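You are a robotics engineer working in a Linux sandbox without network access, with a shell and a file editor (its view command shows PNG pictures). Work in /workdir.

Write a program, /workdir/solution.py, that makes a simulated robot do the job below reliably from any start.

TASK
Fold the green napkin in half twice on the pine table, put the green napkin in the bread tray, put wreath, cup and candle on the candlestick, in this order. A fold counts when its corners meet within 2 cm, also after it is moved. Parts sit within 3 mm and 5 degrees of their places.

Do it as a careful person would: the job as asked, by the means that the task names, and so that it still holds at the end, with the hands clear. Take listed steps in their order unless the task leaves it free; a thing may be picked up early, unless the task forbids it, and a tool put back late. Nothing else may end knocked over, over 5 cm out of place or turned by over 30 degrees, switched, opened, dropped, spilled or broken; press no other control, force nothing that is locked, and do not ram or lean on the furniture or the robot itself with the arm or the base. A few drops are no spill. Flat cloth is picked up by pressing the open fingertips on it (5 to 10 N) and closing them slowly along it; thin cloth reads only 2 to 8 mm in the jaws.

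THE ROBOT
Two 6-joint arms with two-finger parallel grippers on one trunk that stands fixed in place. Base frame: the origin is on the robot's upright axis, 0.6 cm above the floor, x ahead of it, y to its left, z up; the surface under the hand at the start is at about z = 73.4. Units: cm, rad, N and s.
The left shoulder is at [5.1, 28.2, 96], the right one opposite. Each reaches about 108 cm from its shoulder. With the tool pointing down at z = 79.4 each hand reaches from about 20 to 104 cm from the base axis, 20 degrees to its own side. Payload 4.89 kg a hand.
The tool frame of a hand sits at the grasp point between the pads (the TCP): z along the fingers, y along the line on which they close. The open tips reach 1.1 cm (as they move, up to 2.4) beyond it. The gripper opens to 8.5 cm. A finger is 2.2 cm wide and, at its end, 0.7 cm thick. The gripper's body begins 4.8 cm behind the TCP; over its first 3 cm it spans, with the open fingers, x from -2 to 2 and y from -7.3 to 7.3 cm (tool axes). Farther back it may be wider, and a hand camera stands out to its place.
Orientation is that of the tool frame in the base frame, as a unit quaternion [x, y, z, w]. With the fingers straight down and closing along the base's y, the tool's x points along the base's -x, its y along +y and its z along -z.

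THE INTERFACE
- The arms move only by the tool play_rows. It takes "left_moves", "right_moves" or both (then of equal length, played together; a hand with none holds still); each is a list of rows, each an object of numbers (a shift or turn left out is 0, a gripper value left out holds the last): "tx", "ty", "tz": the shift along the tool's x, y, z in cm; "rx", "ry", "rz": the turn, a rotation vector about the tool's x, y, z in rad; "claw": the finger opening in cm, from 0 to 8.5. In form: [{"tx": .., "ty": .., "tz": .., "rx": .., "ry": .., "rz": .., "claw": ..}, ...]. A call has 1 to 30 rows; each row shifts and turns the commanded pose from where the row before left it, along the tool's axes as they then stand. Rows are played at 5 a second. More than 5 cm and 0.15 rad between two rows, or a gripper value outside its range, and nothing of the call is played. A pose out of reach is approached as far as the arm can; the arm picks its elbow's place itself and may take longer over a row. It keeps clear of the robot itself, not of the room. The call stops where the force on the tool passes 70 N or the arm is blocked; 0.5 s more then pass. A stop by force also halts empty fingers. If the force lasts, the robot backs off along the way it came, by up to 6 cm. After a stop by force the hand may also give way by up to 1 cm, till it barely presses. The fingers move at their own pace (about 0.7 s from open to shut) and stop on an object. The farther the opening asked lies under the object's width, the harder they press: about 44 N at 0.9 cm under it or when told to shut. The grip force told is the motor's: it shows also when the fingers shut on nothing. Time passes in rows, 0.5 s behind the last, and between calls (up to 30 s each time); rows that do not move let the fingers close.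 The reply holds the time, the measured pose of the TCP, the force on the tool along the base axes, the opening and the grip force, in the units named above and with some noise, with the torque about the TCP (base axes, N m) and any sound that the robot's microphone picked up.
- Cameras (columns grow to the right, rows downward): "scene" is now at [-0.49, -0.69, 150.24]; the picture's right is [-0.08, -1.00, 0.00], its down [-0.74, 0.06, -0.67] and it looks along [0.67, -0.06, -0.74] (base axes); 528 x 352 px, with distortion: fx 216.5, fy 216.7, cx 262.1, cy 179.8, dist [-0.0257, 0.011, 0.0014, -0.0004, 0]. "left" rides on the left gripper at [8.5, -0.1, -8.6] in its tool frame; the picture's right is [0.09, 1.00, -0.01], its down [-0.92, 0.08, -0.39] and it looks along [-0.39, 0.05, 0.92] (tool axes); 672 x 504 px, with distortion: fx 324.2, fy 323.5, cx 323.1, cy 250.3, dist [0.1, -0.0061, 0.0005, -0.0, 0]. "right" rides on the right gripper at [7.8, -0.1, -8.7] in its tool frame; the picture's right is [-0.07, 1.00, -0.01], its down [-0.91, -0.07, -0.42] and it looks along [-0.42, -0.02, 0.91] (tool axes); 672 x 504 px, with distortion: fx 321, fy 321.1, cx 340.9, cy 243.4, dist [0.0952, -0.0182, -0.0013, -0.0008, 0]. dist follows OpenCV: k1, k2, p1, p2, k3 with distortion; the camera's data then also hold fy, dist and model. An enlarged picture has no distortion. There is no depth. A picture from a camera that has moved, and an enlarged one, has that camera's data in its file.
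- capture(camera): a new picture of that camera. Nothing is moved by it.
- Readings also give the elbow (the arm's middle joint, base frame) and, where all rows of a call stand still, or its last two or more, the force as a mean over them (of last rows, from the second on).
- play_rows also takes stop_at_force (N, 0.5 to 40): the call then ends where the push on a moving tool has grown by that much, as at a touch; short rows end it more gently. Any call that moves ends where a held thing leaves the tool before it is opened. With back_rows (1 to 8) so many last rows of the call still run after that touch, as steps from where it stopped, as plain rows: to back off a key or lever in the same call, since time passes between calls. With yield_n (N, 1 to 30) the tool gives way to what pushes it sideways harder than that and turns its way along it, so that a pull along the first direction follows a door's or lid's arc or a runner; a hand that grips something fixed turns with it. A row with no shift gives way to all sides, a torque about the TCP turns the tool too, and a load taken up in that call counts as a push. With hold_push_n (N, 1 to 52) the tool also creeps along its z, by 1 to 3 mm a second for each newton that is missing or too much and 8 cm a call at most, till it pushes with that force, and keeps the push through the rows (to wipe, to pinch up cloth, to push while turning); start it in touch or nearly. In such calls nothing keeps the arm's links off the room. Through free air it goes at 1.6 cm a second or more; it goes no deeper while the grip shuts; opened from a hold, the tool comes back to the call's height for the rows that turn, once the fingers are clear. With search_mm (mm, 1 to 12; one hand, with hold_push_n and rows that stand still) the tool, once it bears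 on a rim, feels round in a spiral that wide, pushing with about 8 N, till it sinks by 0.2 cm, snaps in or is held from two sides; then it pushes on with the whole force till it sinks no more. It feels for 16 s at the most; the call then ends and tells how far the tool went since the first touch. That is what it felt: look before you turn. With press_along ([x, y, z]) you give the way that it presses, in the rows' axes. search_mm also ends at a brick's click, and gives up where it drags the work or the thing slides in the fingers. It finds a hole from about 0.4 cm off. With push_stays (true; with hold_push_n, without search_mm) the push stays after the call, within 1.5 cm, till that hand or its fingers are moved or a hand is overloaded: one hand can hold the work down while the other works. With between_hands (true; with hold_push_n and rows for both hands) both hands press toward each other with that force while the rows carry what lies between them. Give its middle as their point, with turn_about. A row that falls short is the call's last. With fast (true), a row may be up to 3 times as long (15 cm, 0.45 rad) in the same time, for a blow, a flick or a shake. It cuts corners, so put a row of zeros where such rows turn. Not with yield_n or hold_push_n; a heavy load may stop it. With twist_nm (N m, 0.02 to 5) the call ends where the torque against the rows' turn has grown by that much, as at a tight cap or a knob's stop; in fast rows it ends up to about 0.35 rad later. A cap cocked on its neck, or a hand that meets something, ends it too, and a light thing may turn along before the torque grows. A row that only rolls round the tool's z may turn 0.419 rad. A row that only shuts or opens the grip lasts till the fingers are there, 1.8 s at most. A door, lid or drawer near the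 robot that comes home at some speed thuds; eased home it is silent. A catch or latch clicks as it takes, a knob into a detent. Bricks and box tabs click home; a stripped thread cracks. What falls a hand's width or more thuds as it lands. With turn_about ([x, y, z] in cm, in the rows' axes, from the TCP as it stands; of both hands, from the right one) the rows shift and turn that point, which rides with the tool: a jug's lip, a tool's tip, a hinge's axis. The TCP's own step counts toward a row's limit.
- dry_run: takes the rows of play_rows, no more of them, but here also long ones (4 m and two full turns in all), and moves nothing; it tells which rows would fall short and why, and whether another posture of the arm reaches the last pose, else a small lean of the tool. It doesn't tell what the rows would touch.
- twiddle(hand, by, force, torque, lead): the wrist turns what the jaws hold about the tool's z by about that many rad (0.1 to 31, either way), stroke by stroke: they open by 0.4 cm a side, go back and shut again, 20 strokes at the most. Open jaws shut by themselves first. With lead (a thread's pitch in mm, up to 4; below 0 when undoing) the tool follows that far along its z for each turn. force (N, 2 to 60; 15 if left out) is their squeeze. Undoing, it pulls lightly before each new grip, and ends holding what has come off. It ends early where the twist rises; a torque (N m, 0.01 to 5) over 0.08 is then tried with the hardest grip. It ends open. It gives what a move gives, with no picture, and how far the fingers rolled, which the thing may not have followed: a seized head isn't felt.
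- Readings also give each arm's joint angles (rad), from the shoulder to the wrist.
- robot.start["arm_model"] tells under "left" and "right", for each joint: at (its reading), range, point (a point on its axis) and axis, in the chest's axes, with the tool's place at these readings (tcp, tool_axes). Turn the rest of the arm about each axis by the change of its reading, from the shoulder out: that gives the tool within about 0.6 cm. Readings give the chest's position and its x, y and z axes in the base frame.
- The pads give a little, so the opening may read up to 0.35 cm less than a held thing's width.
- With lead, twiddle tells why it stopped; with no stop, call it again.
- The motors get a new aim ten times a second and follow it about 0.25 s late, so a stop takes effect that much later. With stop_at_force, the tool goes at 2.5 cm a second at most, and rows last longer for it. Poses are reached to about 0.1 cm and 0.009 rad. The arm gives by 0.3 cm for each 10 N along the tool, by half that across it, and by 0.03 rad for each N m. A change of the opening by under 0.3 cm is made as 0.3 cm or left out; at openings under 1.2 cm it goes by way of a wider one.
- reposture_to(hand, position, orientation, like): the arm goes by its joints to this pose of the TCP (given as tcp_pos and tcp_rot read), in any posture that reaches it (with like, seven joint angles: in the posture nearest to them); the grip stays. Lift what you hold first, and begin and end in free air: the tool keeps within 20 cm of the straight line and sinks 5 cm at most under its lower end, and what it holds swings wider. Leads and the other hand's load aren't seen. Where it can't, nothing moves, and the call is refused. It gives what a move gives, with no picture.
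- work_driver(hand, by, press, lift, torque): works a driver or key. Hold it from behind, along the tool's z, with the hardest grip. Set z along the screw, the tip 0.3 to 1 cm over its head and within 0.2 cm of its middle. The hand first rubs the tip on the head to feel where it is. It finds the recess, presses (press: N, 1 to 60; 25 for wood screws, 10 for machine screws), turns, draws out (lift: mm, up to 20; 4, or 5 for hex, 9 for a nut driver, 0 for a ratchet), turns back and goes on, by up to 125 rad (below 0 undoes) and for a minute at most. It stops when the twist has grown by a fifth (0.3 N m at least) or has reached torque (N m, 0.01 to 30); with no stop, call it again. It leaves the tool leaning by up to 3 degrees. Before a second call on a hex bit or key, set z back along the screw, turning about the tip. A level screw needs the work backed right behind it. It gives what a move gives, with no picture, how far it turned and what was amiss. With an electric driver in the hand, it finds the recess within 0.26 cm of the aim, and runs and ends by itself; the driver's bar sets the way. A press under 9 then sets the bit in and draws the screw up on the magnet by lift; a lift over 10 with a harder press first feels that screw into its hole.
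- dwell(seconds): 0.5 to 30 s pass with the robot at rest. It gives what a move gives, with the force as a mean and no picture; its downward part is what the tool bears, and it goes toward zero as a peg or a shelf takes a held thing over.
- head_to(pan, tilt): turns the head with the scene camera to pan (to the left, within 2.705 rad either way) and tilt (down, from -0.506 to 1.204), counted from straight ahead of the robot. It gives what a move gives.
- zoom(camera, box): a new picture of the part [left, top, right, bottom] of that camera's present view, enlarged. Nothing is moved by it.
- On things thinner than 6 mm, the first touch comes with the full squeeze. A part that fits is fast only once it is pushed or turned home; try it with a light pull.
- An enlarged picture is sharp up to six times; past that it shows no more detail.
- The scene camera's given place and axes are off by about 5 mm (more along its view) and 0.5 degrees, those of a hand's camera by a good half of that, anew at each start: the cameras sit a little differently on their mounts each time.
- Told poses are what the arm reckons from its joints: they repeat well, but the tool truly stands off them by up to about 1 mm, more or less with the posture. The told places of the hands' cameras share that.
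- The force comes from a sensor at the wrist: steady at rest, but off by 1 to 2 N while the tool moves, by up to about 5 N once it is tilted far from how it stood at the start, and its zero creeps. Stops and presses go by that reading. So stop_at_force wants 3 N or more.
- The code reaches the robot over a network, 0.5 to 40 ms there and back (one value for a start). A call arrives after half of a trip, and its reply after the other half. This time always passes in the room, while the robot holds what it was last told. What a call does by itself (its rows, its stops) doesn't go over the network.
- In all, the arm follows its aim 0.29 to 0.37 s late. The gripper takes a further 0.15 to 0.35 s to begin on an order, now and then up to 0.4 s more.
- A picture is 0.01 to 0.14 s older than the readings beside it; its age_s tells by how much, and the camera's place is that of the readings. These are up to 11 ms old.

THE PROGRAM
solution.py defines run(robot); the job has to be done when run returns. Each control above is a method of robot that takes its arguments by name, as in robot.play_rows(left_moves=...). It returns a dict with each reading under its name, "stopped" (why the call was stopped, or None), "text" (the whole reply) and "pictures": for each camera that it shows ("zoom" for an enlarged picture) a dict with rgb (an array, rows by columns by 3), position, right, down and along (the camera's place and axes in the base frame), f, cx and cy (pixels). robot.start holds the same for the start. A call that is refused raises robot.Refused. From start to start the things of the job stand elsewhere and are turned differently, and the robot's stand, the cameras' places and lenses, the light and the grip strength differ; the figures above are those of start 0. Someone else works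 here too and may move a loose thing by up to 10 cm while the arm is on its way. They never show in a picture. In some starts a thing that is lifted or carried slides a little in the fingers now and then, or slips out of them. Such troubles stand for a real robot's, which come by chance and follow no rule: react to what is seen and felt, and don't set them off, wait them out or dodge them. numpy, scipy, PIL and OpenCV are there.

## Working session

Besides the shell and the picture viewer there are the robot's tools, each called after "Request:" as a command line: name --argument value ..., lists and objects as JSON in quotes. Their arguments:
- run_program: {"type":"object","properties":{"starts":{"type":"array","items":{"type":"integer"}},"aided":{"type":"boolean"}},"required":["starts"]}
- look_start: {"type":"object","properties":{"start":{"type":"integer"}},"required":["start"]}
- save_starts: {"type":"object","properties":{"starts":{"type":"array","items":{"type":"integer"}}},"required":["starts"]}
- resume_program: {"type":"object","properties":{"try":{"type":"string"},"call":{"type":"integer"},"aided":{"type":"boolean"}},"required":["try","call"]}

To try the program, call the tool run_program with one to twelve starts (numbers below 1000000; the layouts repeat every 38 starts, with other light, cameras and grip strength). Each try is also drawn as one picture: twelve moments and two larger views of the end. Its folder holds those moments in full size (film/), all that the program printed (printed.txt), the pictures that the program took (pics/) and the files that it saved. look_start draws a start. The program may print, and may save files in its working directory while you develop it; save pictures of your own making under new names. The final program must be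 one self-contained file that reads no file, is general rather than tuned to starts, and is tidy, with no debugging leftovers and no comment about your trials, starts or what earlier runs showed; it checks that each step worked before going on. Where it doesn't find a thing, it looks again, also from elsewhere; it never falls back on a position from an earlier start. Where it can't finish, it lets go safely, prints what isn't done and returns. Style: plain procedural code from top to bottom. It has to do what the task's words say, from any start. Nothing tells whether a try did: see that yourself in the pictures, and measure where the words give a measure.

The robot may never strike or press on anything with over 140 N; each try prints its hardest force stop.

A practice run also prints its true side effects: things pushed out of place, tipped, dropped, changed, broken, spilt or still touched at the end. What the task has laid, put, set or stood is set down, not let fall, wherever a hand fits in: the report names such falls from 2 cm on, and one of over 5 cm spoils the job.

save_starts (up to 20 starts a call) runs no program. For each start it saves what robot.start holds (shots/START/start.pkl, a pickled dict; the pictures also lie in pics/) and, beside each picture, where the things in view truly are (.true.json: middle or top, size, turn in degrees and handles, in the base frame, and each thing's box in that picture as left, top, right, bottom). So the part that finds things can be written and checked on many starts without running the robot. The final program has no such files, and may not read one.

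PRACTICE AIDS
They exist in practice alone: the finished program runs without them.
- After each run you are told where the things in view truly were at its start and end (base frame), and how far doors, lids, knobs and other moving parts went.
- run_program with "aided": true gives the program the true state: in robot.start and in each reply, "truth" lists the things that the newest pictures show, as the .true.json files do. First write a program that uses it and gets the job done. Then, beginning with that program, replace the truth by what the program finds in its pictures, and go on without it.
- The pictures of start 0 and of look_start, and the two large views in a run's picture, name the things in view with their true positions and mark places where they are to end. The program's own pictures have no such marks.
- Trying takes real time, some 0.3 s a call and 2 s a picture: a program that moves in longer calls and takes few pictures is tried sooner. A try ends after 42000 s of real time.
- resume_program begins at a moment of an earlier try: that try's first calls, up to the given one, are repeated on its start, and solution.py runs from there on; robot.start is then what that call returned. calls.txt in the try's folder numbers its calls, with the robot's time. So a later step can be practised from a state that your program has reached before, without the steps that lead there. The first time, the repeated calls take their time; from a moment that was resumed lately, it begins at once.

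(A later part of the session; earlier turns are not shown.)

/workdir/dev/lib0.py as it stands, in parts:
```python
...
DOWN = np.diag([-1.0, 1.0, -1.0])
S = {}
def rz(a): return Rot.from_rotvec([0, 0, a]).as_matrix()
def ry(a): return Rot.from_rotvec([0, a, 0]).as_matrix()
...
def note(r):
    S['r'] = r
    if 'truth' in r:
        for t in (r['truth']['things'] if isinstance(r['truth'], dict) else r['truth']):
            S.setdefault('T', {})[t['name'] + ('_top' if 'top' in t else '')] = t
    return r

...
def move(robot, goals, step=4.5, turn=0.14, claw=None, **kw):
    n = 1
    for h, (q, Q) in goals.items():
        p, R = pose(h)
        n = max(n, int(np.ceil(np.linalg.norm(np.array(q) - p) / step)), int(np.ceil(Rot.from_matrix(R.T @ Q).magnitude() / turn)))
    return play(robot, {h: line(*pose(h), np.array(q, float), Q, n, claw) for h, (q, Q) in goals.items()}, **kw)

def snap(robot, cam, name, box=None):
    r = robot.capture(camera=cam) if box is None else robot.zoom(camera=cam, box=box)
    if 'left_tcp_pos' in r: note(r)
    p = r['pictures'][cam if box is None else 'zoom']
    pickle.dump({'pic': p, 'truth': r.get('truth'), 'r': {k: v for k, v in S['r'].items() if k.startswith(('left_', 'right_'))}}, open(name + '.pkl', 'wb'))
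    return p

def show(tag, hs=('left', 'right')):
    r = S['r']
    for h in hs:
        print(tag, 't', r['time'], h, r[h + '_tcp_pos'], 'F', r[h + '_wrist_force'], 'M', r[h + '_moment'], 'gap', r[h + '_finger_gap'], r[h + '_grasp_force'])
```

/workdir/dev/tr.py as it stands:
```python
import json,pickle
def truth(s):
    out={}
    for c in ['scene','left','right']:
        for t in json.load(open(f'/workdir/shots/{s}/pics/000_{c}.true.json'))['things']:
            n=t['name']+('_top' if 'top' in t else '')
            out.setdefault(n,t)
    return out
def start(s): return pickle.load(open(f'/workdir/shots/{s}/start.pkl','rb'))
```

Request:
run_program --starts '[0]' --aided true

```text
start 0: the program ran to its end; ended at 21 s after 21 calls; force stops 0; side effects: none; picture: runs/003_start0/film.png
truly, at the start (base frame, cm): green napkin middle [70.9, -5.0, 73.5], its own corners [[51.1, 15.1, 73.5], [50.8, -24.9, 73.5], [90.8, -25.2, 73.5], [91.1, 14.8, 73.5]], 100% lying open; pine table top [77.3, -55.2, 73.4], turned 177.0 degrees; bread tray top [60.7, -39.4, 74.1], turned -92.0 degrees; brass candlestick middle [91.0, 24.1, 78.3], turned -118.0 degrees; leaf wreath middle [70.6, 32.0, 74.2], turned -85.0 degrees; drip cup middle [74.2, 22.1, 74.2], turned -80.0 degrees; red candle middle [57.7, 27.0, 74.9], turned 93.0 degrees; candle rest middle [57.6, 27.4, 74.0], turned -82.0 degrees; bread tray middle [60.7, -39.4, 74.8], turned -92.0 degrees
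truly, at the end (base frame, cm): green napkin middle [70.9, -5.0, 73.5], its own corners [[51.1, 15.1, 73.5], [50.8, -24.9, 73.5], [90.8, -25.2, 73.5], [91.1, 14.8, 73.5]], 100% lying open; pine table top [77.3, -55.2, 73.4], turned 177.0 degrees; bread tray top [60.7, -39.4, 74.1], turned -92.0 degrees; brass candlestick middle [91.0, 24.1, 78.3], turned -118.0 degrees; leaf wreath middle [70.6, 32.0, 74.2], turned -85.0 degrees; drip cup middle [74.2, 22.1, 74.2], turned -80.0 degrees; red candle middle [57.7, 27.0, 74.9], turned 93.0 degrees; candle rest middle [57.6, 27.4, 74.0], turned -82.0 degrees; bread tray middle [60.7, -39.4, 74.8], turned -92.0 degrees
truly, parts that move: door lever turns from 0 (shut) to 40 (open) degrees: -0 at the start, -0 to -0 on the way, -0 at the end
571, 0.171]
right_elbow: [7.09, -41.12, 138.5]
left joints allow a turn about the tool's z of: [2.967, -2.967]
chest position: [0.01, 0.0, 95.99]
chest axes: [[1.0, 0.0, 0.0], [0.0, 1.0, 0.0], [0.0, 0.0, 1.0]]
head pan, tilt: [-0.086, 0.834] dict_keys(['stopped', 'text', 'time', 'left_tcp_pos', 'left_tcp_rot', 'left_wrist_force', 'left_moment', 'left_finger_gap', 'left_grasp_force', 'left_joint angles', 'left_elbow', 'right_tcp_pos', 'right_tcp_rot', 'right_wrist_force', 'right_moment', 'right_finger_gap', 'right_grasp_force', 'right_joint angles', 'right_elbow', "left joints allow a turn about the tool's z of", 'chest position', 'chest axes', 'head pan, tilt', 'truth', 'pictures']) dict_keys([])
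{'position': array([65.93, 22.82, 91.02]), 'right': array([-0.0687,  0.9957, -0.0618]), 'down': array([0.2617, 0.0778, 0.962 ]), 'along': array([ 0.9627,  0.0499, -0.2659]), 'f': 1094.4, 'cx': 324.7, 'cy': 471.3, 'age_s': 0.016, 'rgb': (506, 672, 3)}
cup_side [56.02469672 20.4        90.74219909] time: 18.2
left_tcp_pos: [56.06, 20.42, 90.66]
left_tcp_rot: [0.001, 0.9, 0.0, 0.437]
left_wrist_force: [-1.0, -1.3, 0.5]
left_moment: [0.1, 0.01, 0.2]
left_finger_gap: 8.52
left_grasp_force: 0.1
left_joint angles: [0.244, 0.405, 0.0, 2.417, 3.712, 1.761, 0.152]
left_elbow: [22.1, 37.3, 135.1]
right_tcp_pos: [52.19, -20.48, 104.4]
right_tcp_rot: [0.0, 1.0, 0.0, 0.0]
right_wrist_force: [0.3, -0.7, 0.1]
right_moment: [0.09, 0.02, 0.01]
right_finger_gap: 8.52
right_grasp_force: 0.0
right_joint angles: [0.171, 0.03, 0.0, 1.796, 1.826, 1.571, 0.171]
right_elbow: [7.09, -41.12, 138.5]
left joints allow a turn about the tool's z of: [3.142, -2.793]
chest position: [0.01, 0.0, 95.99]
chest axes: [[1.0, 0.0, 0.0], [0.0, 1.0, 0.0], [0.0, 0.0, 1.0]]
head pan, tilt: [-0.086, 0.834] dict_keys(['stopped', 'text', 'time', 'left_tcp_pos', 'left_tcp_rot', 'left_wrist_force', 'left_moment', 'left_finger_gap', 'left_grasp_force', 'left_joint angles', 'left_elbow', 'right_tcp_pos', 'right_tcp_rot', 'right_wrist_force', 'right_moment', 'right_finger_gap', 'right_grasp_force', 'right_joint angles', 'right_elbow', "left joints allow a turn about the tool's z of", 'chest position', 'chest axes', 'head pan, tilt', 'truth', 'pictures']) dict_keys([])
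{'position': array([44.14, 20.54, 89.36]), 'right': array([-0.0665,  0.9957, -0.0632]), 'down': array([0.2572, 0.0783, 0.9632]), 'along': array([ 0.964 ,  0.0479, -0.2612]), 'f': 1306.0, 'cx': 316.5, 'cy': 518.5, 'age_s': 0.039, 'rgb': (506, 672, 3)}
```

```bash
cd /workdir/runs/003_start0; ls . pics film; cat calls.txt; head -c 1500 printed.txt; python3 -c "
import pickle,cv2,numpy as np
ims=[cv2.resize(pickle.load(open(n+'_z.pkl','rb'))['pic']['rgb'],(672,504)) for n in ['wreath','cup','candle','stick','stick_side','cup_side']]
cv2.imwrite('/workdir/dev/v.png',np.vstack([np.hstack(ims[:3]),np.hstack(ims[3:])])[:,:,::-1])
"
```

```text
.:
calls.txt
candle.pkl
candle_z.pkl
cup.pkl
cup_side.pkl
cup_side_z.pkl
cup_z.pkl
film
film.png
pics
printed.txt
solution.py
stick.pkl
stick_side.pkl
stick_side_z.pkl
stick_z.pkl
wreath.pkl
wreath_z.pkl

film:
00_0s.png
01_0s.png
02_7s.png
03_7s.png
04_7s.png
05_13s.png
06_13s.png
07_21s.png
08_21s.png
09_21s.png
10_21s.png
11_21s.png

pics:
000_left.json
000_left.png
000_right.json
000_right.png
000_scene.json
000_scene.png
002_left.json
002_left.png
003_zoom.json
003_zoom.png
005_left.json
005_left.png
006_zoom.json
006_zoom.png
009_left.json
009_left.png
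010_zoom.json
010_zoom.png
013_left.json
013_left.png
014_zoom.json
014_zoom.png
018_left.json
018_left.png
019_zoom.json
019_zoom.png
021_left.json
021_left.png
022_zoom.json
022_zoom.png
1 2.2 s play_rows
2 2.3 s capture
3 2.3 s zoom
4 4.4 s play_rows
5 4.4 s capture
6 4.4 s zoom
7 6.7 s play_rows
8 6.8 s capture
9 6.8 s zoom
10 8.2 s play_rows
11 10.9 s play_rows
12 11.0 s capture
13 11.0 s zoom
14 13.4 s play_rows
15 15.7 s play_rows
16 15.7 s capture
17 15.7 s zoom
18 18.2 s play_rows
19 18.2 s capture
20 18.3 s zoom
21 21.1 s play_rows
dict_keys(['stopped', 'text', 'time', 'left_tcp_pos', 'left_tcp_rot', 'left_wrist_force', 'left_moment', 'left_finger_gap', 'left_grasp_force', 'left_joint angles', 'left_elbow', 'right_tcp_pos', 'right_tcp_rot', 'right_wrist_force', 'right_moment', 'right_finger_gap', 'right_grasp_force', 'right_joint angles', 'right_elbow', 'chest position', 'chest axes', 'head pan, tilt', 'truth', 'pictures', 'arm_model'])
[{'name': 'green napkin', 'centre': [70.9, -5.0, 73.5], 'corners': [[50.8, -24.9, 73.5], [90.8, -25.2, 73.5], [91.1, 14.8, 73.5], [51.1, 15.1, 73.5]], 'top_z': 73.5, 'own_corners': [[51.1, 15.1, 73.5], [50.8, -24.9, 73.5], [90.8, -25.2, 73.5], [91.1, 14.8, 73.5]], 'lies_open': 1.0}, {'name': 'pine table', 'top': [77.3, -55.2, 73.4], 'size': [68.0, 185.0], 'yaw': 177.0}, {'name': 'bread tray', 'top': [60.7, -39.4, 74.1], 'size': [25.0, 25.0], 'yaw': -92.0}, {'name': 'brass candlestick', 'centre': [91.0, 24.1, 78.3], 'size': [9.8, 9.8, 9.8], 'yaw': -118.0, 'tilt': 0, 'foot_top_z': [73.4, 83.2]}, {'name': 'leaf wreath', 'centre': [70.6, 32.0, 74.2], 'size': [9.2, 10.6, 1.6], 'yaw': -85.0, 'tilt': 0, 'foot_top_z': [73.4, 75.0]}, {'name': 'drip cup', 'centre': [74.2, 22.1, 74.2], 'size': [5.5, 5.5, 1.6], 'yaw': -80.0, 'tilt': 0, 'foot_top_z':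 [73.4, 75.0]}, {'name': 'red candle', 'centre': [57.7, 27.0, 74.9], 'size': [2.1, 2.1, 14.5], 'yaw': 93.0, 'tilt': 90, 'foot_top_z': [73.8, 75.9]}, {'name': 'candle rest', 'centre': [57.6, 27.4, 74.0], 'size': [9.8, 3.1, 1.1], 'yaw': -82
```

View /workdir/dev/v.png

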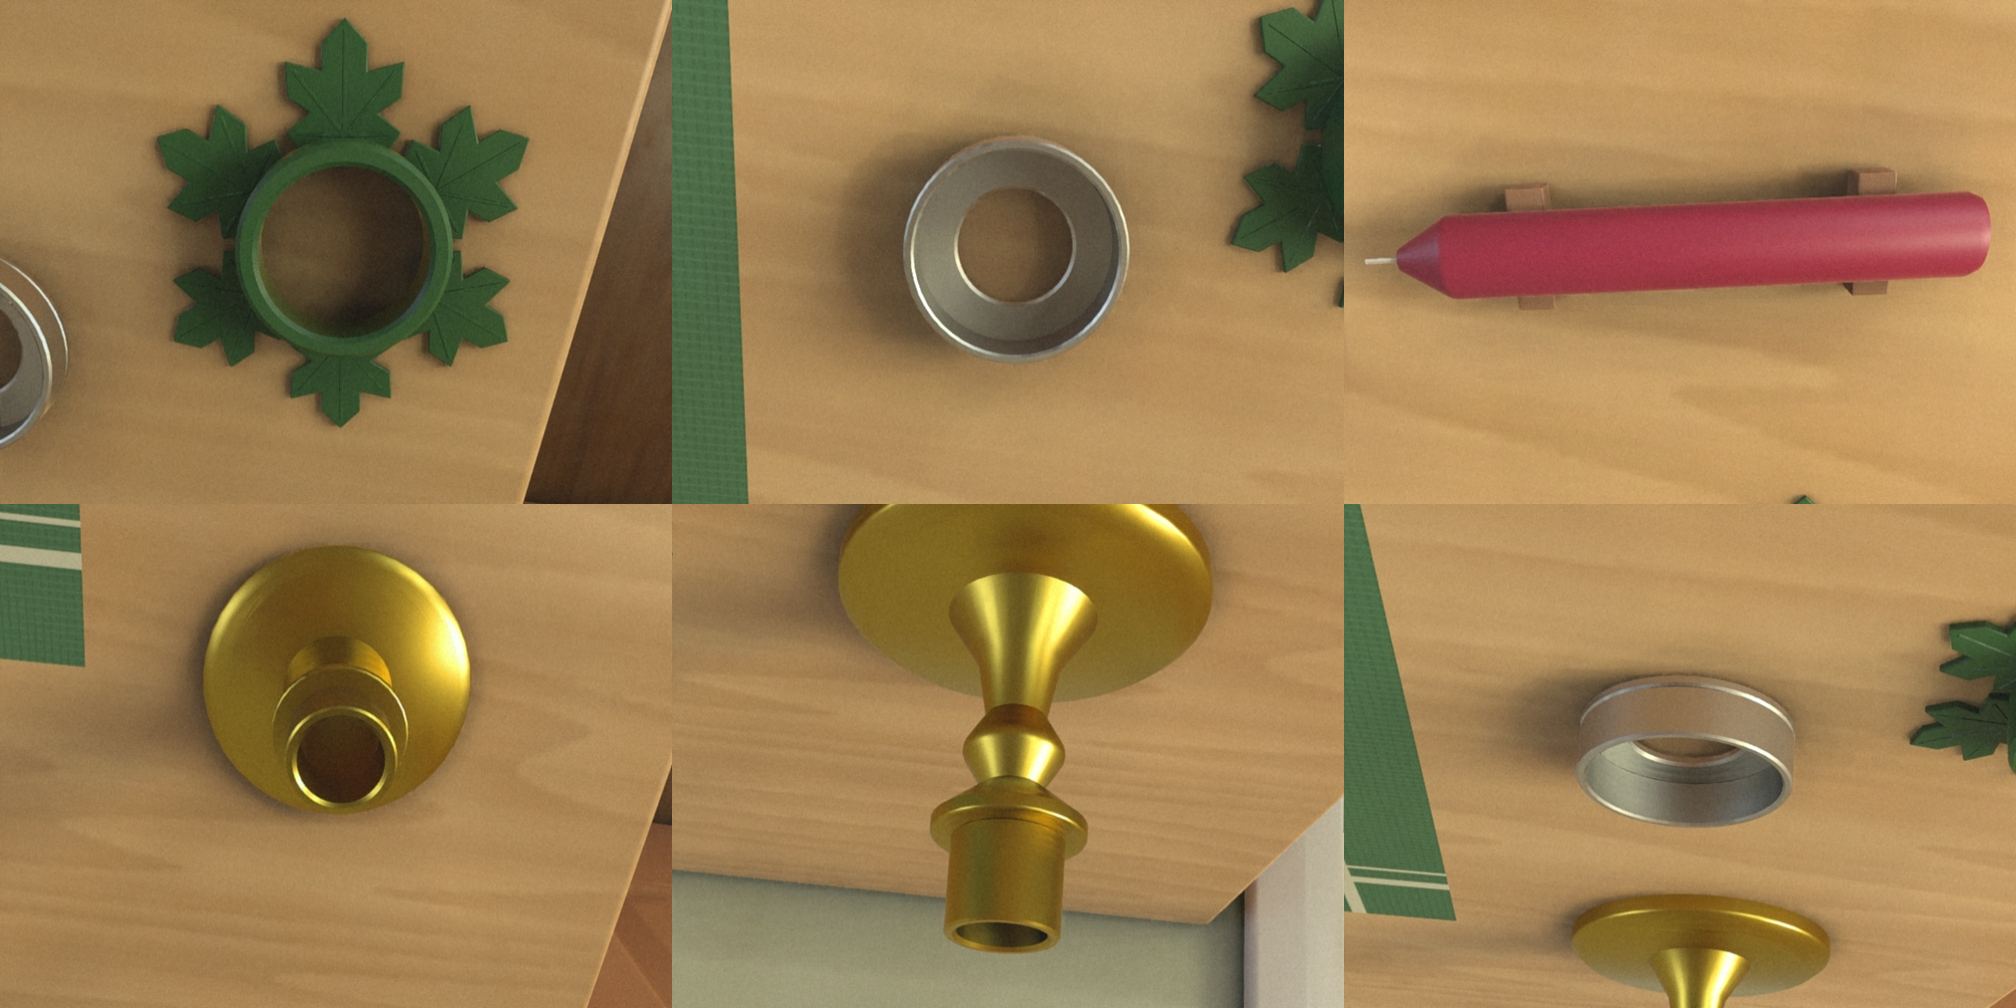

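View /workdir/runs/003_start0/film.png

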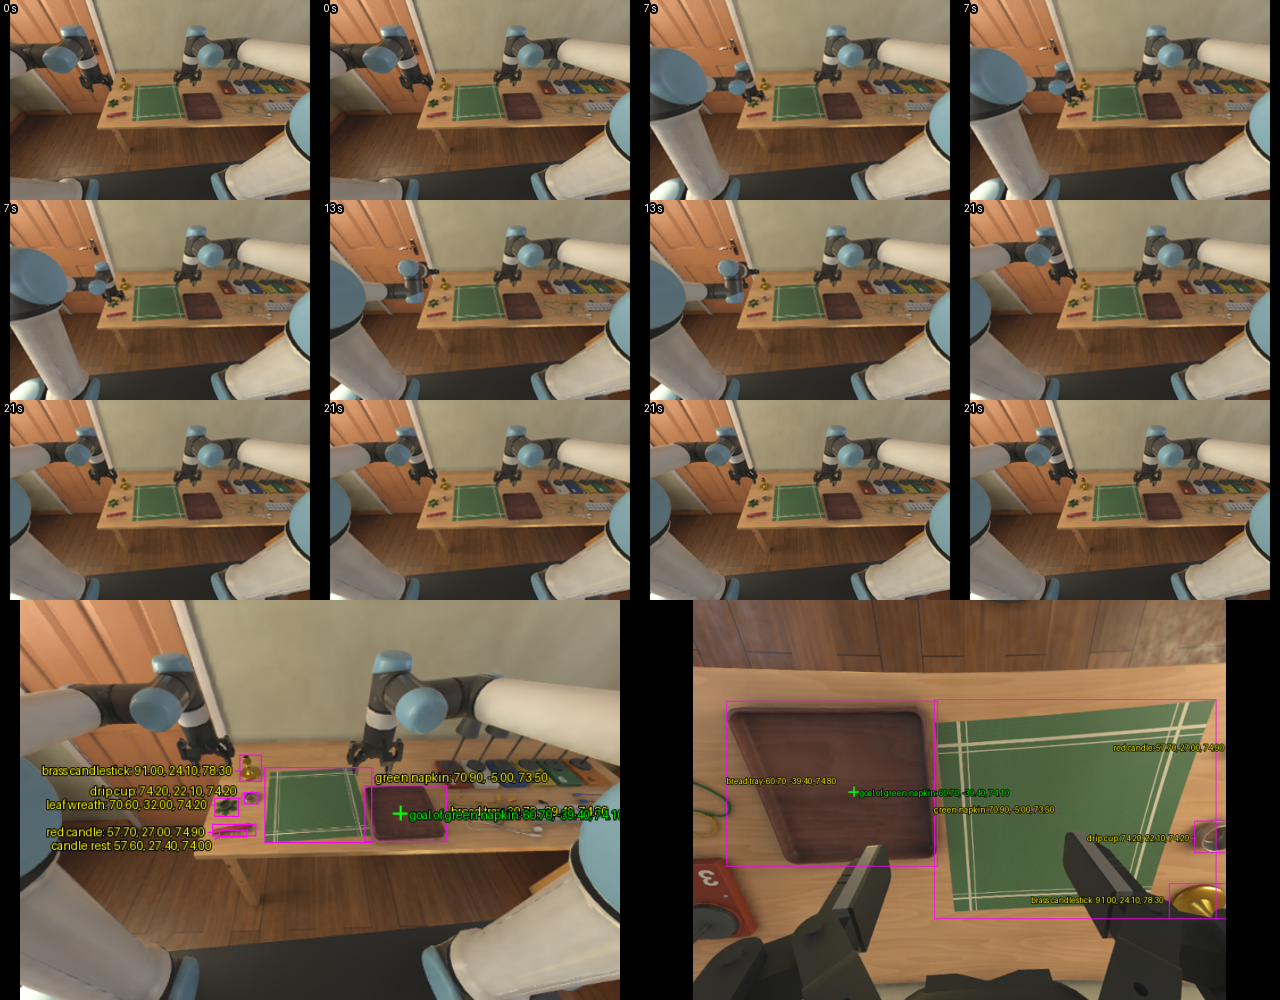

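```bash
cd /workdir/dev; cat > e2.py <<'E'

def zoom_at(robot, cam, pt, half, name):
    p = robot.capture(camera=cam)['pictures'][cam]
    v = np.array(pt) - p['position']; d = v @ p['along']
    u = p['cx'] + p['f'] * (v @ p['right']) / d; w = p['cy'] + p['f'] * (v @ p['down']) / d
    s = half * p['f'] / d
    H, W = p['rgb'].shape[:2]
    return snap(robot, cam, name, [int(max(0, u - s * 4 / 3)), int(max(0, w - s)), int(min(W, u + s * 4 / 3)), int(min(H, w + s))])

def run(robot):
    note(robot.start)
    T = S['T']
    z0 = T['pine table_top']['top'][2]
    # fingertip reach against the opening
    for c in [8.5, 6, 4, 2, 0]:
        move(robot, {'left': ([47, 5, z0 + 3.5], DOWN)}, claw=c)
        move(robot, {'left': ([47, 5, z0 + 3.5], DOWN)}, claw=c)
        r = move(robot, {'left': ([47, 5, z0], DOWN)}, step=0.15, stop_at_force=4)
        show('touch %s' % c, ['left'])
        if c == 8.5: print(r['text'])
        note(robot.dwell(seconds=0.5)); show('  dwell', ['left'])
        note(robot.play_rows(left_moves=[{}, {}, {}])); show('  still', ['left'])
    move(robot, {'left': ([47, 5, z0 + 6], DOWN)}, claw=4)
    c = np.array(T['green napkin']['own_corners'][0])
    g = c + [3, -3, 0]
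    Rv = rz(1.3) @ ry(-0.9) @ DOWN
    move(robot, {'left': (g + [0, 0, 4], DOWN), 'right': (g + [-5, -18, 14], Rv)})
    r = move(robot, {'left': (g, DOWN)}, step=0.15, stop_at_force=4); show('touch')
    r = note(robot.play_rows(left_moves=[{}] * 3, hold_push_n=7)); show('push'); print(r['text'])
    zoom_at(robot, 'right', g, 7, 'a0')
    r = note(robot.play_rows(left_moves=[{'claw': float(w)} for w in np.linspace(3.6, 0, 10)] + [{}] * 2, hold_push_n=7)); show('close'); print(r['text'])
    zoom_at(robot, 'right', g, 7, 'a1')
    print(T['green napkin'])
    move(robot, {'left': (g + [0, 0, 6], DOWN)}, step=1); show('lift')
    zoom_at(robot, 'right', g + [0, 0, 2], 7, 'a2')
    print(T['green napkin'])
    move(robot, {'left': (g + [3, -3, 14], DOWN)}, step=1); show('lift')
    zoom_at(robot, 'right', g + [0, 0, 6], 10, 'a3')
    print(T['green napkin'])
    move(robot, {'left': (g + [0, 0, 3], DOWN)}, step=1); show('down')
    note(robot.play_rows(left_moves=[{'claw': 4}, {}]))
    zoom_at(robot, 'right', g, 7, 'a4')
    move(robot, {'left': (g + [0, 0, 10], DOWN)}, step=1); show('up')
    zoom_at(robot, 'right', g, 7, 'a5')
    print(T['green napkin'])
E
cat > mont.py <<'E'
import sys,pickle,cv2,numpy as np,glob,os
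d=sys.argv[1]
if not os.path.isdir(d): d=sorted(glob.glob('/workdir/runs/%s*'%d))[-1]
names=sys.argv[2:]
fs=[f for n in names for f in sorted(glob.glob(d+'/'+n+'.pkl'))]
ims=[]
for f in fs:
    p=pickle.load(open(f,'rb'))['pic']; im=p['rgb']
    if p['down'][2]>0: im=im[::-1,::-1]
    k=min(640/im.shape[1],480/im.shape[0]); im=cv2.resize(im,None,fx=k,fy=k); o=np.zeros((480,640,3),np.uint8); o[:im.shape[0],:im.shape[1]]=im[:480,:640]
    cv2.putText(o,os.path.basename(f)[:-4],(5,20),0,0.7,(255,255,0),2); ims.append(o)
n=3 if len(ims)>4 or len(ims)==3 else 2
while len(ims)%n: ims.append(ims[0]*0)
cv2.imwrite('/workdir/dev/v.png',np.vstack([np.hstack(ims[i:i+n]) for i in range(0,len(ims),n)])[:,:,::-1])
E
cat lib0.py e2.py > ../solution.py
```

```text
(no output)
```

Request:
run_program --starts '[0]' --aided true

```text
start 0: the program ran to its end; ended at 72 s after 47 calls; force stops 0; side effects: none; picture: runs/004_start0/film.png
truly, at the start (base frame, cm): green napkin middle [70.9, -5.0, 73.5], its own corners [[51.1, 15.1, 73.5], [50.8, -24.9, 73.5], [90.8, -25.2, 73.5], [91.1, 14.8, 73.5]], 100% lying open; pine table top [77.3, -55.2, 73.4], turned 177.0 degrees; bread tray top [60.7, -39.4, 74.1], turned -92.0 degrees; brass candlestick middle [91.0, 24.1, 78.3], turned -118.0 degrees; leaf wreath middle [70.6, 32.0, 74.2], turned -85.0 degrees; drip cup middle [74.2, 22.1, 74.2], turned -80.0 degrees; red candle middle [57.7, 27.0, 74.9], turned 93.0 degrees; candle rest middle [57.6, 27.4, 74.0], turned -82.0 degrees; bread tray middle [60.7, -39.4, 74.8], turned -92.0 degrees
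truly, at the end (base frame, cm): green napkin middle [70.1, -3.6, 73.5], its own corners [[52.1, 14.6, 73.5], [49.3, -22.6, 73.5], [89.3, -24.2, 73.5], [90.5, 15.8, 73.5]], 100% lying open; pine table top [77.3, -55.2, 73.4], turned 177.0 degrees; brass candlestick middle [91.0, 24.1, 78.3], turned -118.0 degrees; leaf wreath middle [70.6, 32.0, 74.2], turned -85.0 degrees; drip cup middle [74.2, 22.1, 74.2], turned -80.0 degrees; red candle middle [57.7, 27.0, 74.9], turned 93.0 degrees; candle rest middle [57.6, 27.4, 74.0], turned -82.0 degrees; bread tray middle [60.7, -39.4, 74.8], turned -92.0 degrees
318, 0.555, 0.0, 1.967, 2.519, 1.567, 0.318]
left_elbow: [27.09, 34.31, 132.09]
right_tcp_pos: [49.03, -5.92, 87.5]
right_tcp_rot: [-0.544, 0.717, 0.263, 0.348]
right_wrist_force: [-0.3, 0.0, -3.4]
right_mean force: [-0.19, 0.07, -3.56]
right_moment: [0.39, -0.14, -0.02]
right_finger_gap: 8.52
right_grasp_force: 0.0
right_joint angles: [0.115, 0.412, 0.0, 2.374, 3.232, 0.759, -0.99]
right_elbow: [22.92, -39.39, 134.92]
left joints allow a turn about the tool's z of: [3.316, -2.618]
chest position: [-0.0, 0.0, 95.99]
chest axes: [[1.0, 0.0, 0.0002], [0.0, 1.0, 0.0], [-0.0002, 0.0, 1.0]]
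head pan, tilt: [-0.086, 0.834]
{'name': 'green napkin', 'centre': [70.1, -3.6, 73.5], 'corners': [[49.3, -22.5, 73.5], [89.3, -24.2, 73.5], [90.4, 15.8, 73.5], [52.0, 13.8, 73.5]], 'top_z': 73.5, 'own_corners': [[52.0, 13.8, 73.5], [49.3, -22.5, 73.5], [89.3, -24.2, 73.5], [90.4, 15.8, 73.5]], 'lies_open': 1.0}
lift t 62.0 left [54.03, 12.12, 79.19] F [0.0, -0.2, -0.9] M [0.02, -0.01, -0.01] gap 0.0 0.1
lift t 62.0 right [49.05, -5.91, 87.49] F [-0.3, -0.2, -3.4] M [0.4, -0.14, 0.0] gap 8.52 0.1
{'name': 'green napkin', 'centre': [70.1, -3.6, 73.5], 'corners': [[49.3, -22.6, 73.5], [89.3, -24.2, 73.5], [90.5, 15.8, 73.5], [52.1, 14.6, 73.5]], 'top_z': 73.5, 'own_corners': [[52.1, 14.6, 73.5], [49.3, -22.6, 73.5], [89.3, -24.2, 73.5], [90.5, 15.8, 73.5]], 'lies_open': 1.0}
lift t 64.7 left [57.11, 9.1, 87.55] F [-0.4, -0.2, -0.8] M [0.03, -0.05, -0.01] gap 0.0 0.0
lift t 64.7 right [49.05, -5.92, 87.49] F [-0.1, 0.5, -3.7] M [0.39, -0.13, -0.01] gap 8.52 0.0
{'name': 'green napkin', 'centre': [70.1, -3.6, 73.5], 'corners': [[49.3, -22.6, 73.5], [89.3, -24.2, 73.5], [90.5, 15.8, 73.5], [52.1, 14.6, 73.5]], 'top_z': 73.5, 'own_corners': [[52.1, 14.6, 73.5], [49.3, -22.6, 73.5], [89.3, -24.2, 73.5], [90.5, 15.8, 73.5]], 'lies_open': 1.0}
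down t 67.8 left [54.09, 12.17, 76.41] F [-0.6, -0.1, -0.1] M [0.01, -0.09, 0.01] gap 0.0 0.1
down t 67.8 right [49.05, -5.92, 87.49] F [0.3, -0.3, -3.5] M [0.42, -0.08, 0.06] gap 8.52 0.0
up t 71.9 left [54.09, 12.12, 83.54] F [0.2, -0.4, -1.0] M [0.06, 0.04, 0.0] gap 4.0 0.0
up t 71.9 right [49.05, -5.91, 87.49] F [0.0, 0.1, -3.6] M [0.41, -0.13, 0.01] gap 8.52 0.0
{'name': 'green napkin', 'centre': [70.1, -3.6, 73.5], 'corners': [[49.3, -22.6, 73.5], [89.3, -24.2, 73.5], [90.5, 15.8, 73.5], [52.1, 14.6, 73.5]], 'top_z': 73.5, 'own_corners': [[52.1, 14.6, 73.5], [49.3, -22.6, 73.5], [89.3, -24.2, 73.5], [90.5, 15.8, 73.5]], 'lies_open': 1.0}
```

```bash
cd /workdir/dev; d=$(ls -d ../runs/* | tail -1); grep -v -E "^(right_|chest|head|left_(joint|elbow|tcp_rot))| right \[" $d/printed.txt; python3 mont.py $d 'a*'
```

```text
stopped: stopped in row 18 (left hand): the force on the tool changed by as much as was asked; the commanded pose now lies on the row's line, as far along as the tool got
touch 8.5 t 7.4 left [46.98, 5.01, 74.55] F [-0.5, -0.4, 0.2] M [0.04, -0.07, 0.02] gap 8.52 0.1
time: 7.4
left_tcp_pos: [46.98, 5.01, 74.55]
left_wrist_force: [-0.5, -0.4, 0.2]
left_moment: [0.04, -0.07, 0.02]
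left_finger_gap: 8.52
left_grasp_force: 0.1
left joints allow a turn about the tool's z of: [3.491, -2.443]
stopped in row 18 (left hand): the force on the tool changed by as much as was asked; the commanded pose now lies on the row's line, as far along as the tool got
  dwell t 8.4 left [46.98, 5.01, 74.55] F [-0.5, -0.2, 0.2] M [0.04, -0.05, 0.02] gap 8.52 0.1
  still t 9.6 left [46.98, 5.01, 74.55] F [-0.5, -0.2, -0.1] M [0.05, -0.06, 0.02] gap 8.52 0.4
stopped: stopped in row 13 (left hand): the force on the tool changed by as much as was asked; the commanded pose now lies on the row's line, as far along as the tool got
touch 6 t 15.0 left [47.04, 4.97, 75.35] F [-0.6, -0.4, 0.3] M [0.07, -0.08, 0.01] gap 6.04 0.3
  dwell t 16.0 left [47.04, 4.97, 75.35] F [-0.4, -0.2, -0.3] M [0.02, -0.06, 0.02] gap 6.04 0.1
  still t 17.3 left [47.04, 4.97, 75.35] F [-0.4, -0.3, -0.1] M [0.03, -0.06, 0.02] gap 6.04 0.1
stopped: stopped in row 10 (left hand): the force on the tool changed by as much as was asked; the commanded pose now lies on the row's line, as far along as the tool got
touch 4 t 22.1 left [47.02, 4.96, 75.71] F [-0.4, -0.6, 0.0] M [0.08, -0.07, 0.02] gap 4.05 0.1
  dwell t 23.1 left [47.02, 4.96, 75.71] F [-0.5, -0.7, -0.2] M [0.1, -0.05, 0.01] gap 4.05 0.1
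  still t 24.3 left [47.02, 4.96, 75.71] F [-0.5, -0.6, -0.1] M [0.08, -0.07, 0.01] gap 4.05 0.0
stopped: stopped in row 9 (left hand): the force on the tool changed by as much as was asked; the commanded pose now lies on the row's line, as far along as the tool got
touch 2 t 28.9 left [46.99, 5.06, 75.9] F [-0.2, -0.5, 0.2] M [0.07, -0.04, 0.0] gap 2.04 0.0
  dwell t 30.0 left [46.99, 5.06, 75.9] F [-0.1, -0.4, -0.1] M [0.06, -0.02, 0.01] gap 2.04 0.0
  still t 31.2 left [47.0, 5.06, 75.9] F [-0.1, -0.2, -0.2] M [0.02, -0.02, 0.02] gap 2.04 0.1
stopped: stopped in row 9 (left hand): the force on the tool changed by as much as was asked; the commanded pose now lies on the row's line, as far along as the tool got
touch 0 t 35.8 left [46.98, 5.04, 75.86] F [-0.7, -0.2, 0.5] M [0.02, -0.08, 0.0] gap 0.0 32.0
  dwell t 36.8 left [46.98, 5.04, 75.86] F [-0.5, 0.0, 0.2] M [-0.01, -0.08, 0.01] gap 0.0 32.2
  still t 38.0 left [46.99, 5.04, 75.86] F [-0.5, -0.2, 0.0] M [0.04, -0.09, 0.01] gap 0.0 32.3
stopped: stopped in row 13 (left hand): the force on the tool changed by as much as was asked; the commanded pose now lies on the row's line, as far along as the tool got
touch t 45.7 left [54.07, 12.02, 75.83] F [-0.5, -0.1, 0.3] M [0.02, -0.07, 0.01] gap 4.0 0.3
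push t 46.9 left [54.09, 12.01, 75.82] F [-2.3, 1.0, 7.6] M [0.01, -0.03, 0.01] gap 4.0 0.7
time: 46.9
left_tcp_pos: [54.09, 12.01, 75.82]
left_wrist_force: [-2.3, 1.0, 7.6]
left_mean force: [-1.9, 0.6, 6.58]
left_moment: [0.01, -0.03, 0.01]
left_finger_gap: 4.0
left_grasp_force: 0.7
left joints allow a turn about the tool's z of: [3.316, -2.618]
close t 60.6 left [54.15, 12.01, 75.95] F [-1.8, -0.1, 6.6] M [0.02, -0.07, 0.0] gap 0.0 0.0
time: 60.6
left_tcp_pos: [54.15, 12.01, 75.95]
left_wrist_force: [-1.8, -0.1, 6.6]
left_mean force: [-0.91, -0.02, 6.83]
left_moment: [0.02, -0.07, 0.0]
left_finger_gap: 0.0
left_grasp_force: 0.0
left joints allow a turn about the tool's z of: [3.316, -2.618]
{'name': 'green napkin', 'centre': [70.1, -3.6, 73.5], 'corners': [[49.3, -22.5, 73.5], [89.3, -24.2, 73.5], [90.4, 15.8, 73.5], [52.0, 13.8, 73.5]], 'top_z': 73.5, 'own_corners': [[52.0, 13.8, 73.5], [49.3, -22.5, 73.5], [89.3, -24.2, 73.5], [90.4, 15.8, 73.5]], 'lies_open': 1.0}
lift t 62.0 left [54.03, 12.12, 79.19] F [0.0, -0.2, -0.9] M [0.02, -0.01, -0.01] gap 0.0 0.1
{'name': 'green napkin', 'centre': [70.1, -3.6, 73.5], 'corners': [[49.3, -22.6, 73.5], [89.3, -24.2, 73.5], [90.5, 15.8, 73.5], [52.1, 14.6, 73.5]], 'top_z': 73.5, 'own_corners': [[52.1, 14.6, 73.5], [49.3, -22.6, 73.5], [89.3, -24.2, 73.5], [90.5, 15.8, 73.5]], 'lies_open': 1.0}
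lift t 64.7 left [57.11, 9.1, 87.55] F [-0.4, -0.2, -0.8] M [0.03, -0.05, -0.01] gap 0.0 0.0
{'name': 'green napkin', 'centre': [70.1, -3.6, 73.5], 'corners': [[49.3, -22.6, 73.5], [89.3, -24.2, 73.5], [90.5, 15.8, 73.5], [52.1, 14.6, 73.5]], 'top_z': 73.5, 'own_corners': [[52.1, 14.6, 73.5], [49.3, -22.6, 73.5], [89.3, -24.2, 73.5], [90.5, 15.8, 73.5]], 'lies_open': 1.0}
down t 67.8 left [54.09, 12.17, 76.41] F [-0.6, -0.1, -0.1] M [0.01, -0.09, 0.01] gap 0.0 0.1
up t 71.9 left [54.09, 12.12, 83.54] F [0.2, -0.4, -1.0] M [0.06, 0.04, 0.0] gap 4.0 0.0
{'name': 'green napkin', 'centre': [70.1, -3.6, 73.5], 'corners': [[49.3, -22.6, 73.5], [89.3, -24.2, 73.5], [90.5, 15.8, 73.5], [52.1, 14.6, 73.5]], 'top_z': 73.5, 'own_corners': [[52.1, 14.6, 73.5], [49.3, -22.6, 73.5], [89.3, -24.2, 73.5], [90.5, 15.8, 73.5]], 'lies_open': 1.0}
```

View /workdir/dev/v.png

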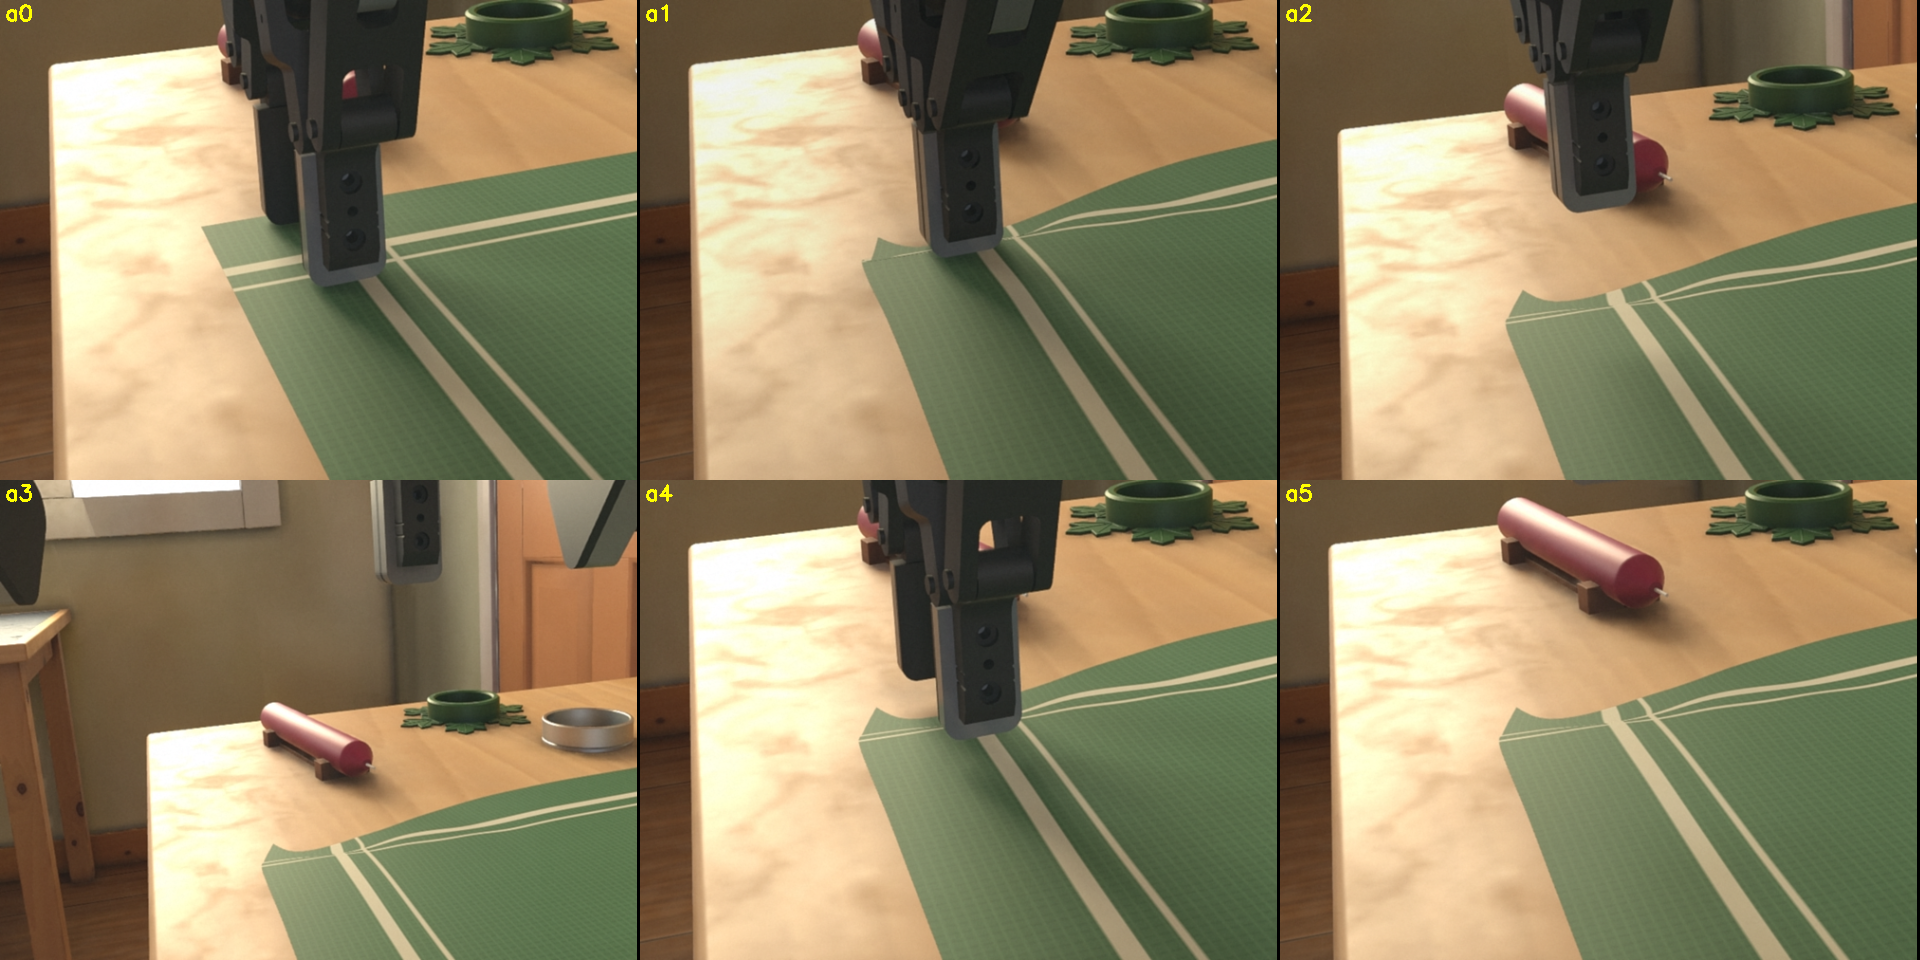

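```bash
cd /workdir/dev; python3 - <<'E'
from tr import *
L=[truth(s)['green napkin']['centre'][:2] for s in range(38)]
s=open('e2.py').read()
z=s[:s.index('def run')]
open('lib0.py','a').write(z+'\nLAY=%r\n'%L+'''
def layout():
    return int(np.argmin(np.linalg.norm(np.array(LAY) - S['T']['green napkin']['centre'][:2], axis=1)))

def reach(w):
    return float(np.interp(w, [0, 2, 4, 6, 8.5], [2.46, 2.47, 2.31, 1.95, 1.15]))

def nap(robot, tag):
    note(robot.capture(camera='scene'))
    t = S['T']['green napkin']
    print(tag, 'own', t['own_corners'], 'top', t['top_z'], 'open', t['lies_open'], {k: v for k, v in t.items() if k not in ('name', 'own_corners', 'top_z', 'lies_open', 'corners', 'centre')})
    return np.array(t['own_corners'])
''')
E
sed -i "s/^    S\['r'\] = r$/    if 'left_tcp_pos' in r: S['r'] = r/" lib0.py
cat > e3.py <<'E'

def run(robot):
    note(robot.start)
    T = S['T']
    z0 = T['pine table_top']['top'][2]
    V = {1: (8.0, [3, -5], 0, 7), 2: (6.0, [3.5, -3.5], np.pi / 4, 7), 3: (6.0, [2, -1], 0, 7), 4: (4.0, [3, -3], 0, 7), 8: (7.0, [1, -1], np.pi / 4, 7), 10: (6.0, [2, -4], 0, 7)}
    w, off, yaw, F = V[layout()]
    print('variant', w, off, yaw, F)
    C = np.array(T['green napkin']['own_corners'])
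    i = np.argmax(C[:, 1] - C[:, 0]); c = C[i]
    e = C[np.argmax(C[:, 1] + C[:, 0])] - c; a = np.arctan2(e[1], e[0])
    g = c + rz(a) @ [*off, 0]
    R = rz(a + yaw) @ DOWN
    Rv = rz(1.0) @ ry(-0.9) @ DOWN
    move(robot, {'left': (g + [0, 0, 3.5], R), 'right': (g + [-12, -16, 14], Rv)}, claw=w)
    nap(robot, 'start')
    r = move(robot, {'left': (g, R)}, step=0.2, stop_at_force=4); show('touch', ['left'])
    ws = np.arange(w, 1.2, -0.4).tolist() + [0]
    rows = [{}] * 2 + [{'claw': float(b), 'tz': reach(a) - reach(b) - 0.001} for a, b in zip(ws, ws[1:])] + [{}] * 3
    r = note(robot.play_rows(left_moves=rows, hold_push_n=F)); show('close', ['left'])
    zoom_at(robot, 'right', g, 7, 'a1')
    nap(robot, 'closed')
    move(robot, {'left': (g + [3, -3, 10], R)}, step=1); show('lift', ['left'])
    zoom_at(robot, 'right', g + [0, 0, 4], 9, 'a2')
    nap(robot, 'lifted')
    move(robot, {'left': (g + [0, 0, 3], R)}, step=1); show('down', ['left'])
    note(robot.play_rows(left_moves=[{'claw': 4}, {}]))
    move(robot, {'left': (g + [0, 0, 10], R)}, step=2); show('up', ['left'])
    zoom_at(robot, 'right', g, 7, 'a5')
    nap(robot, 'end')
E
cat lib0.py e3.py > ../solution.py
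cat > mont2.py <<'E'
import sys,pickle,cv2,numpy as np,glob,os
# usage: mont2.py nruns width names...
n=int(sys.argv[1]); W=int(sys.argv[2]); H=W*3//4
ds=sorted(glob.glob('/workdir/runs/*'))[-n:]
rows=[]
for d in ds:
    ims=[]
    for f in [f for n in sys.argv[3:] for f in sorted(glob.glob(d+'/'+n+'.pkl'))]:
        p=pickle.load(open(f,'rb'))['pic']; im=p['rgb']
        if p['down'][2]>0: im=im[::-1,::-1]
        k=min(W/im.shape[1],H/im.shape[0]); im=cv2.resize(im,None,fx=k,fy=k,interpolation=cv2.INTER_AREA); o=np.zeros((H,W,3),np.uint8); o[:im.shape[0],:im.shape[1]]=im[:H,:W]
        cv2.putText(o,os.path.basename(d)+' '+os.path.basename(f)[:-4],(5,15),0,0.5,(255,255,0),1); ims.append(o)
    rows.append(ims)
m=max(map(len,rows))
flat=[i for r in rows for i in r+[np.zeros((H,W,3),np.uint8)]*(m-len(r))]
per=max(1,2000//W)
per=per//m*m if m<=per else per
per=min(per,len(flat))
while len(flat)%per: flat.append(flat[0]*0)
cv2.imwrite('/workdir/dev/v.png',np.vstack([np.hstack(flat[i:i+per]) for i in range(0,len(flat),per)])[:,:,::-1])
E
```

```text
(no output)
```

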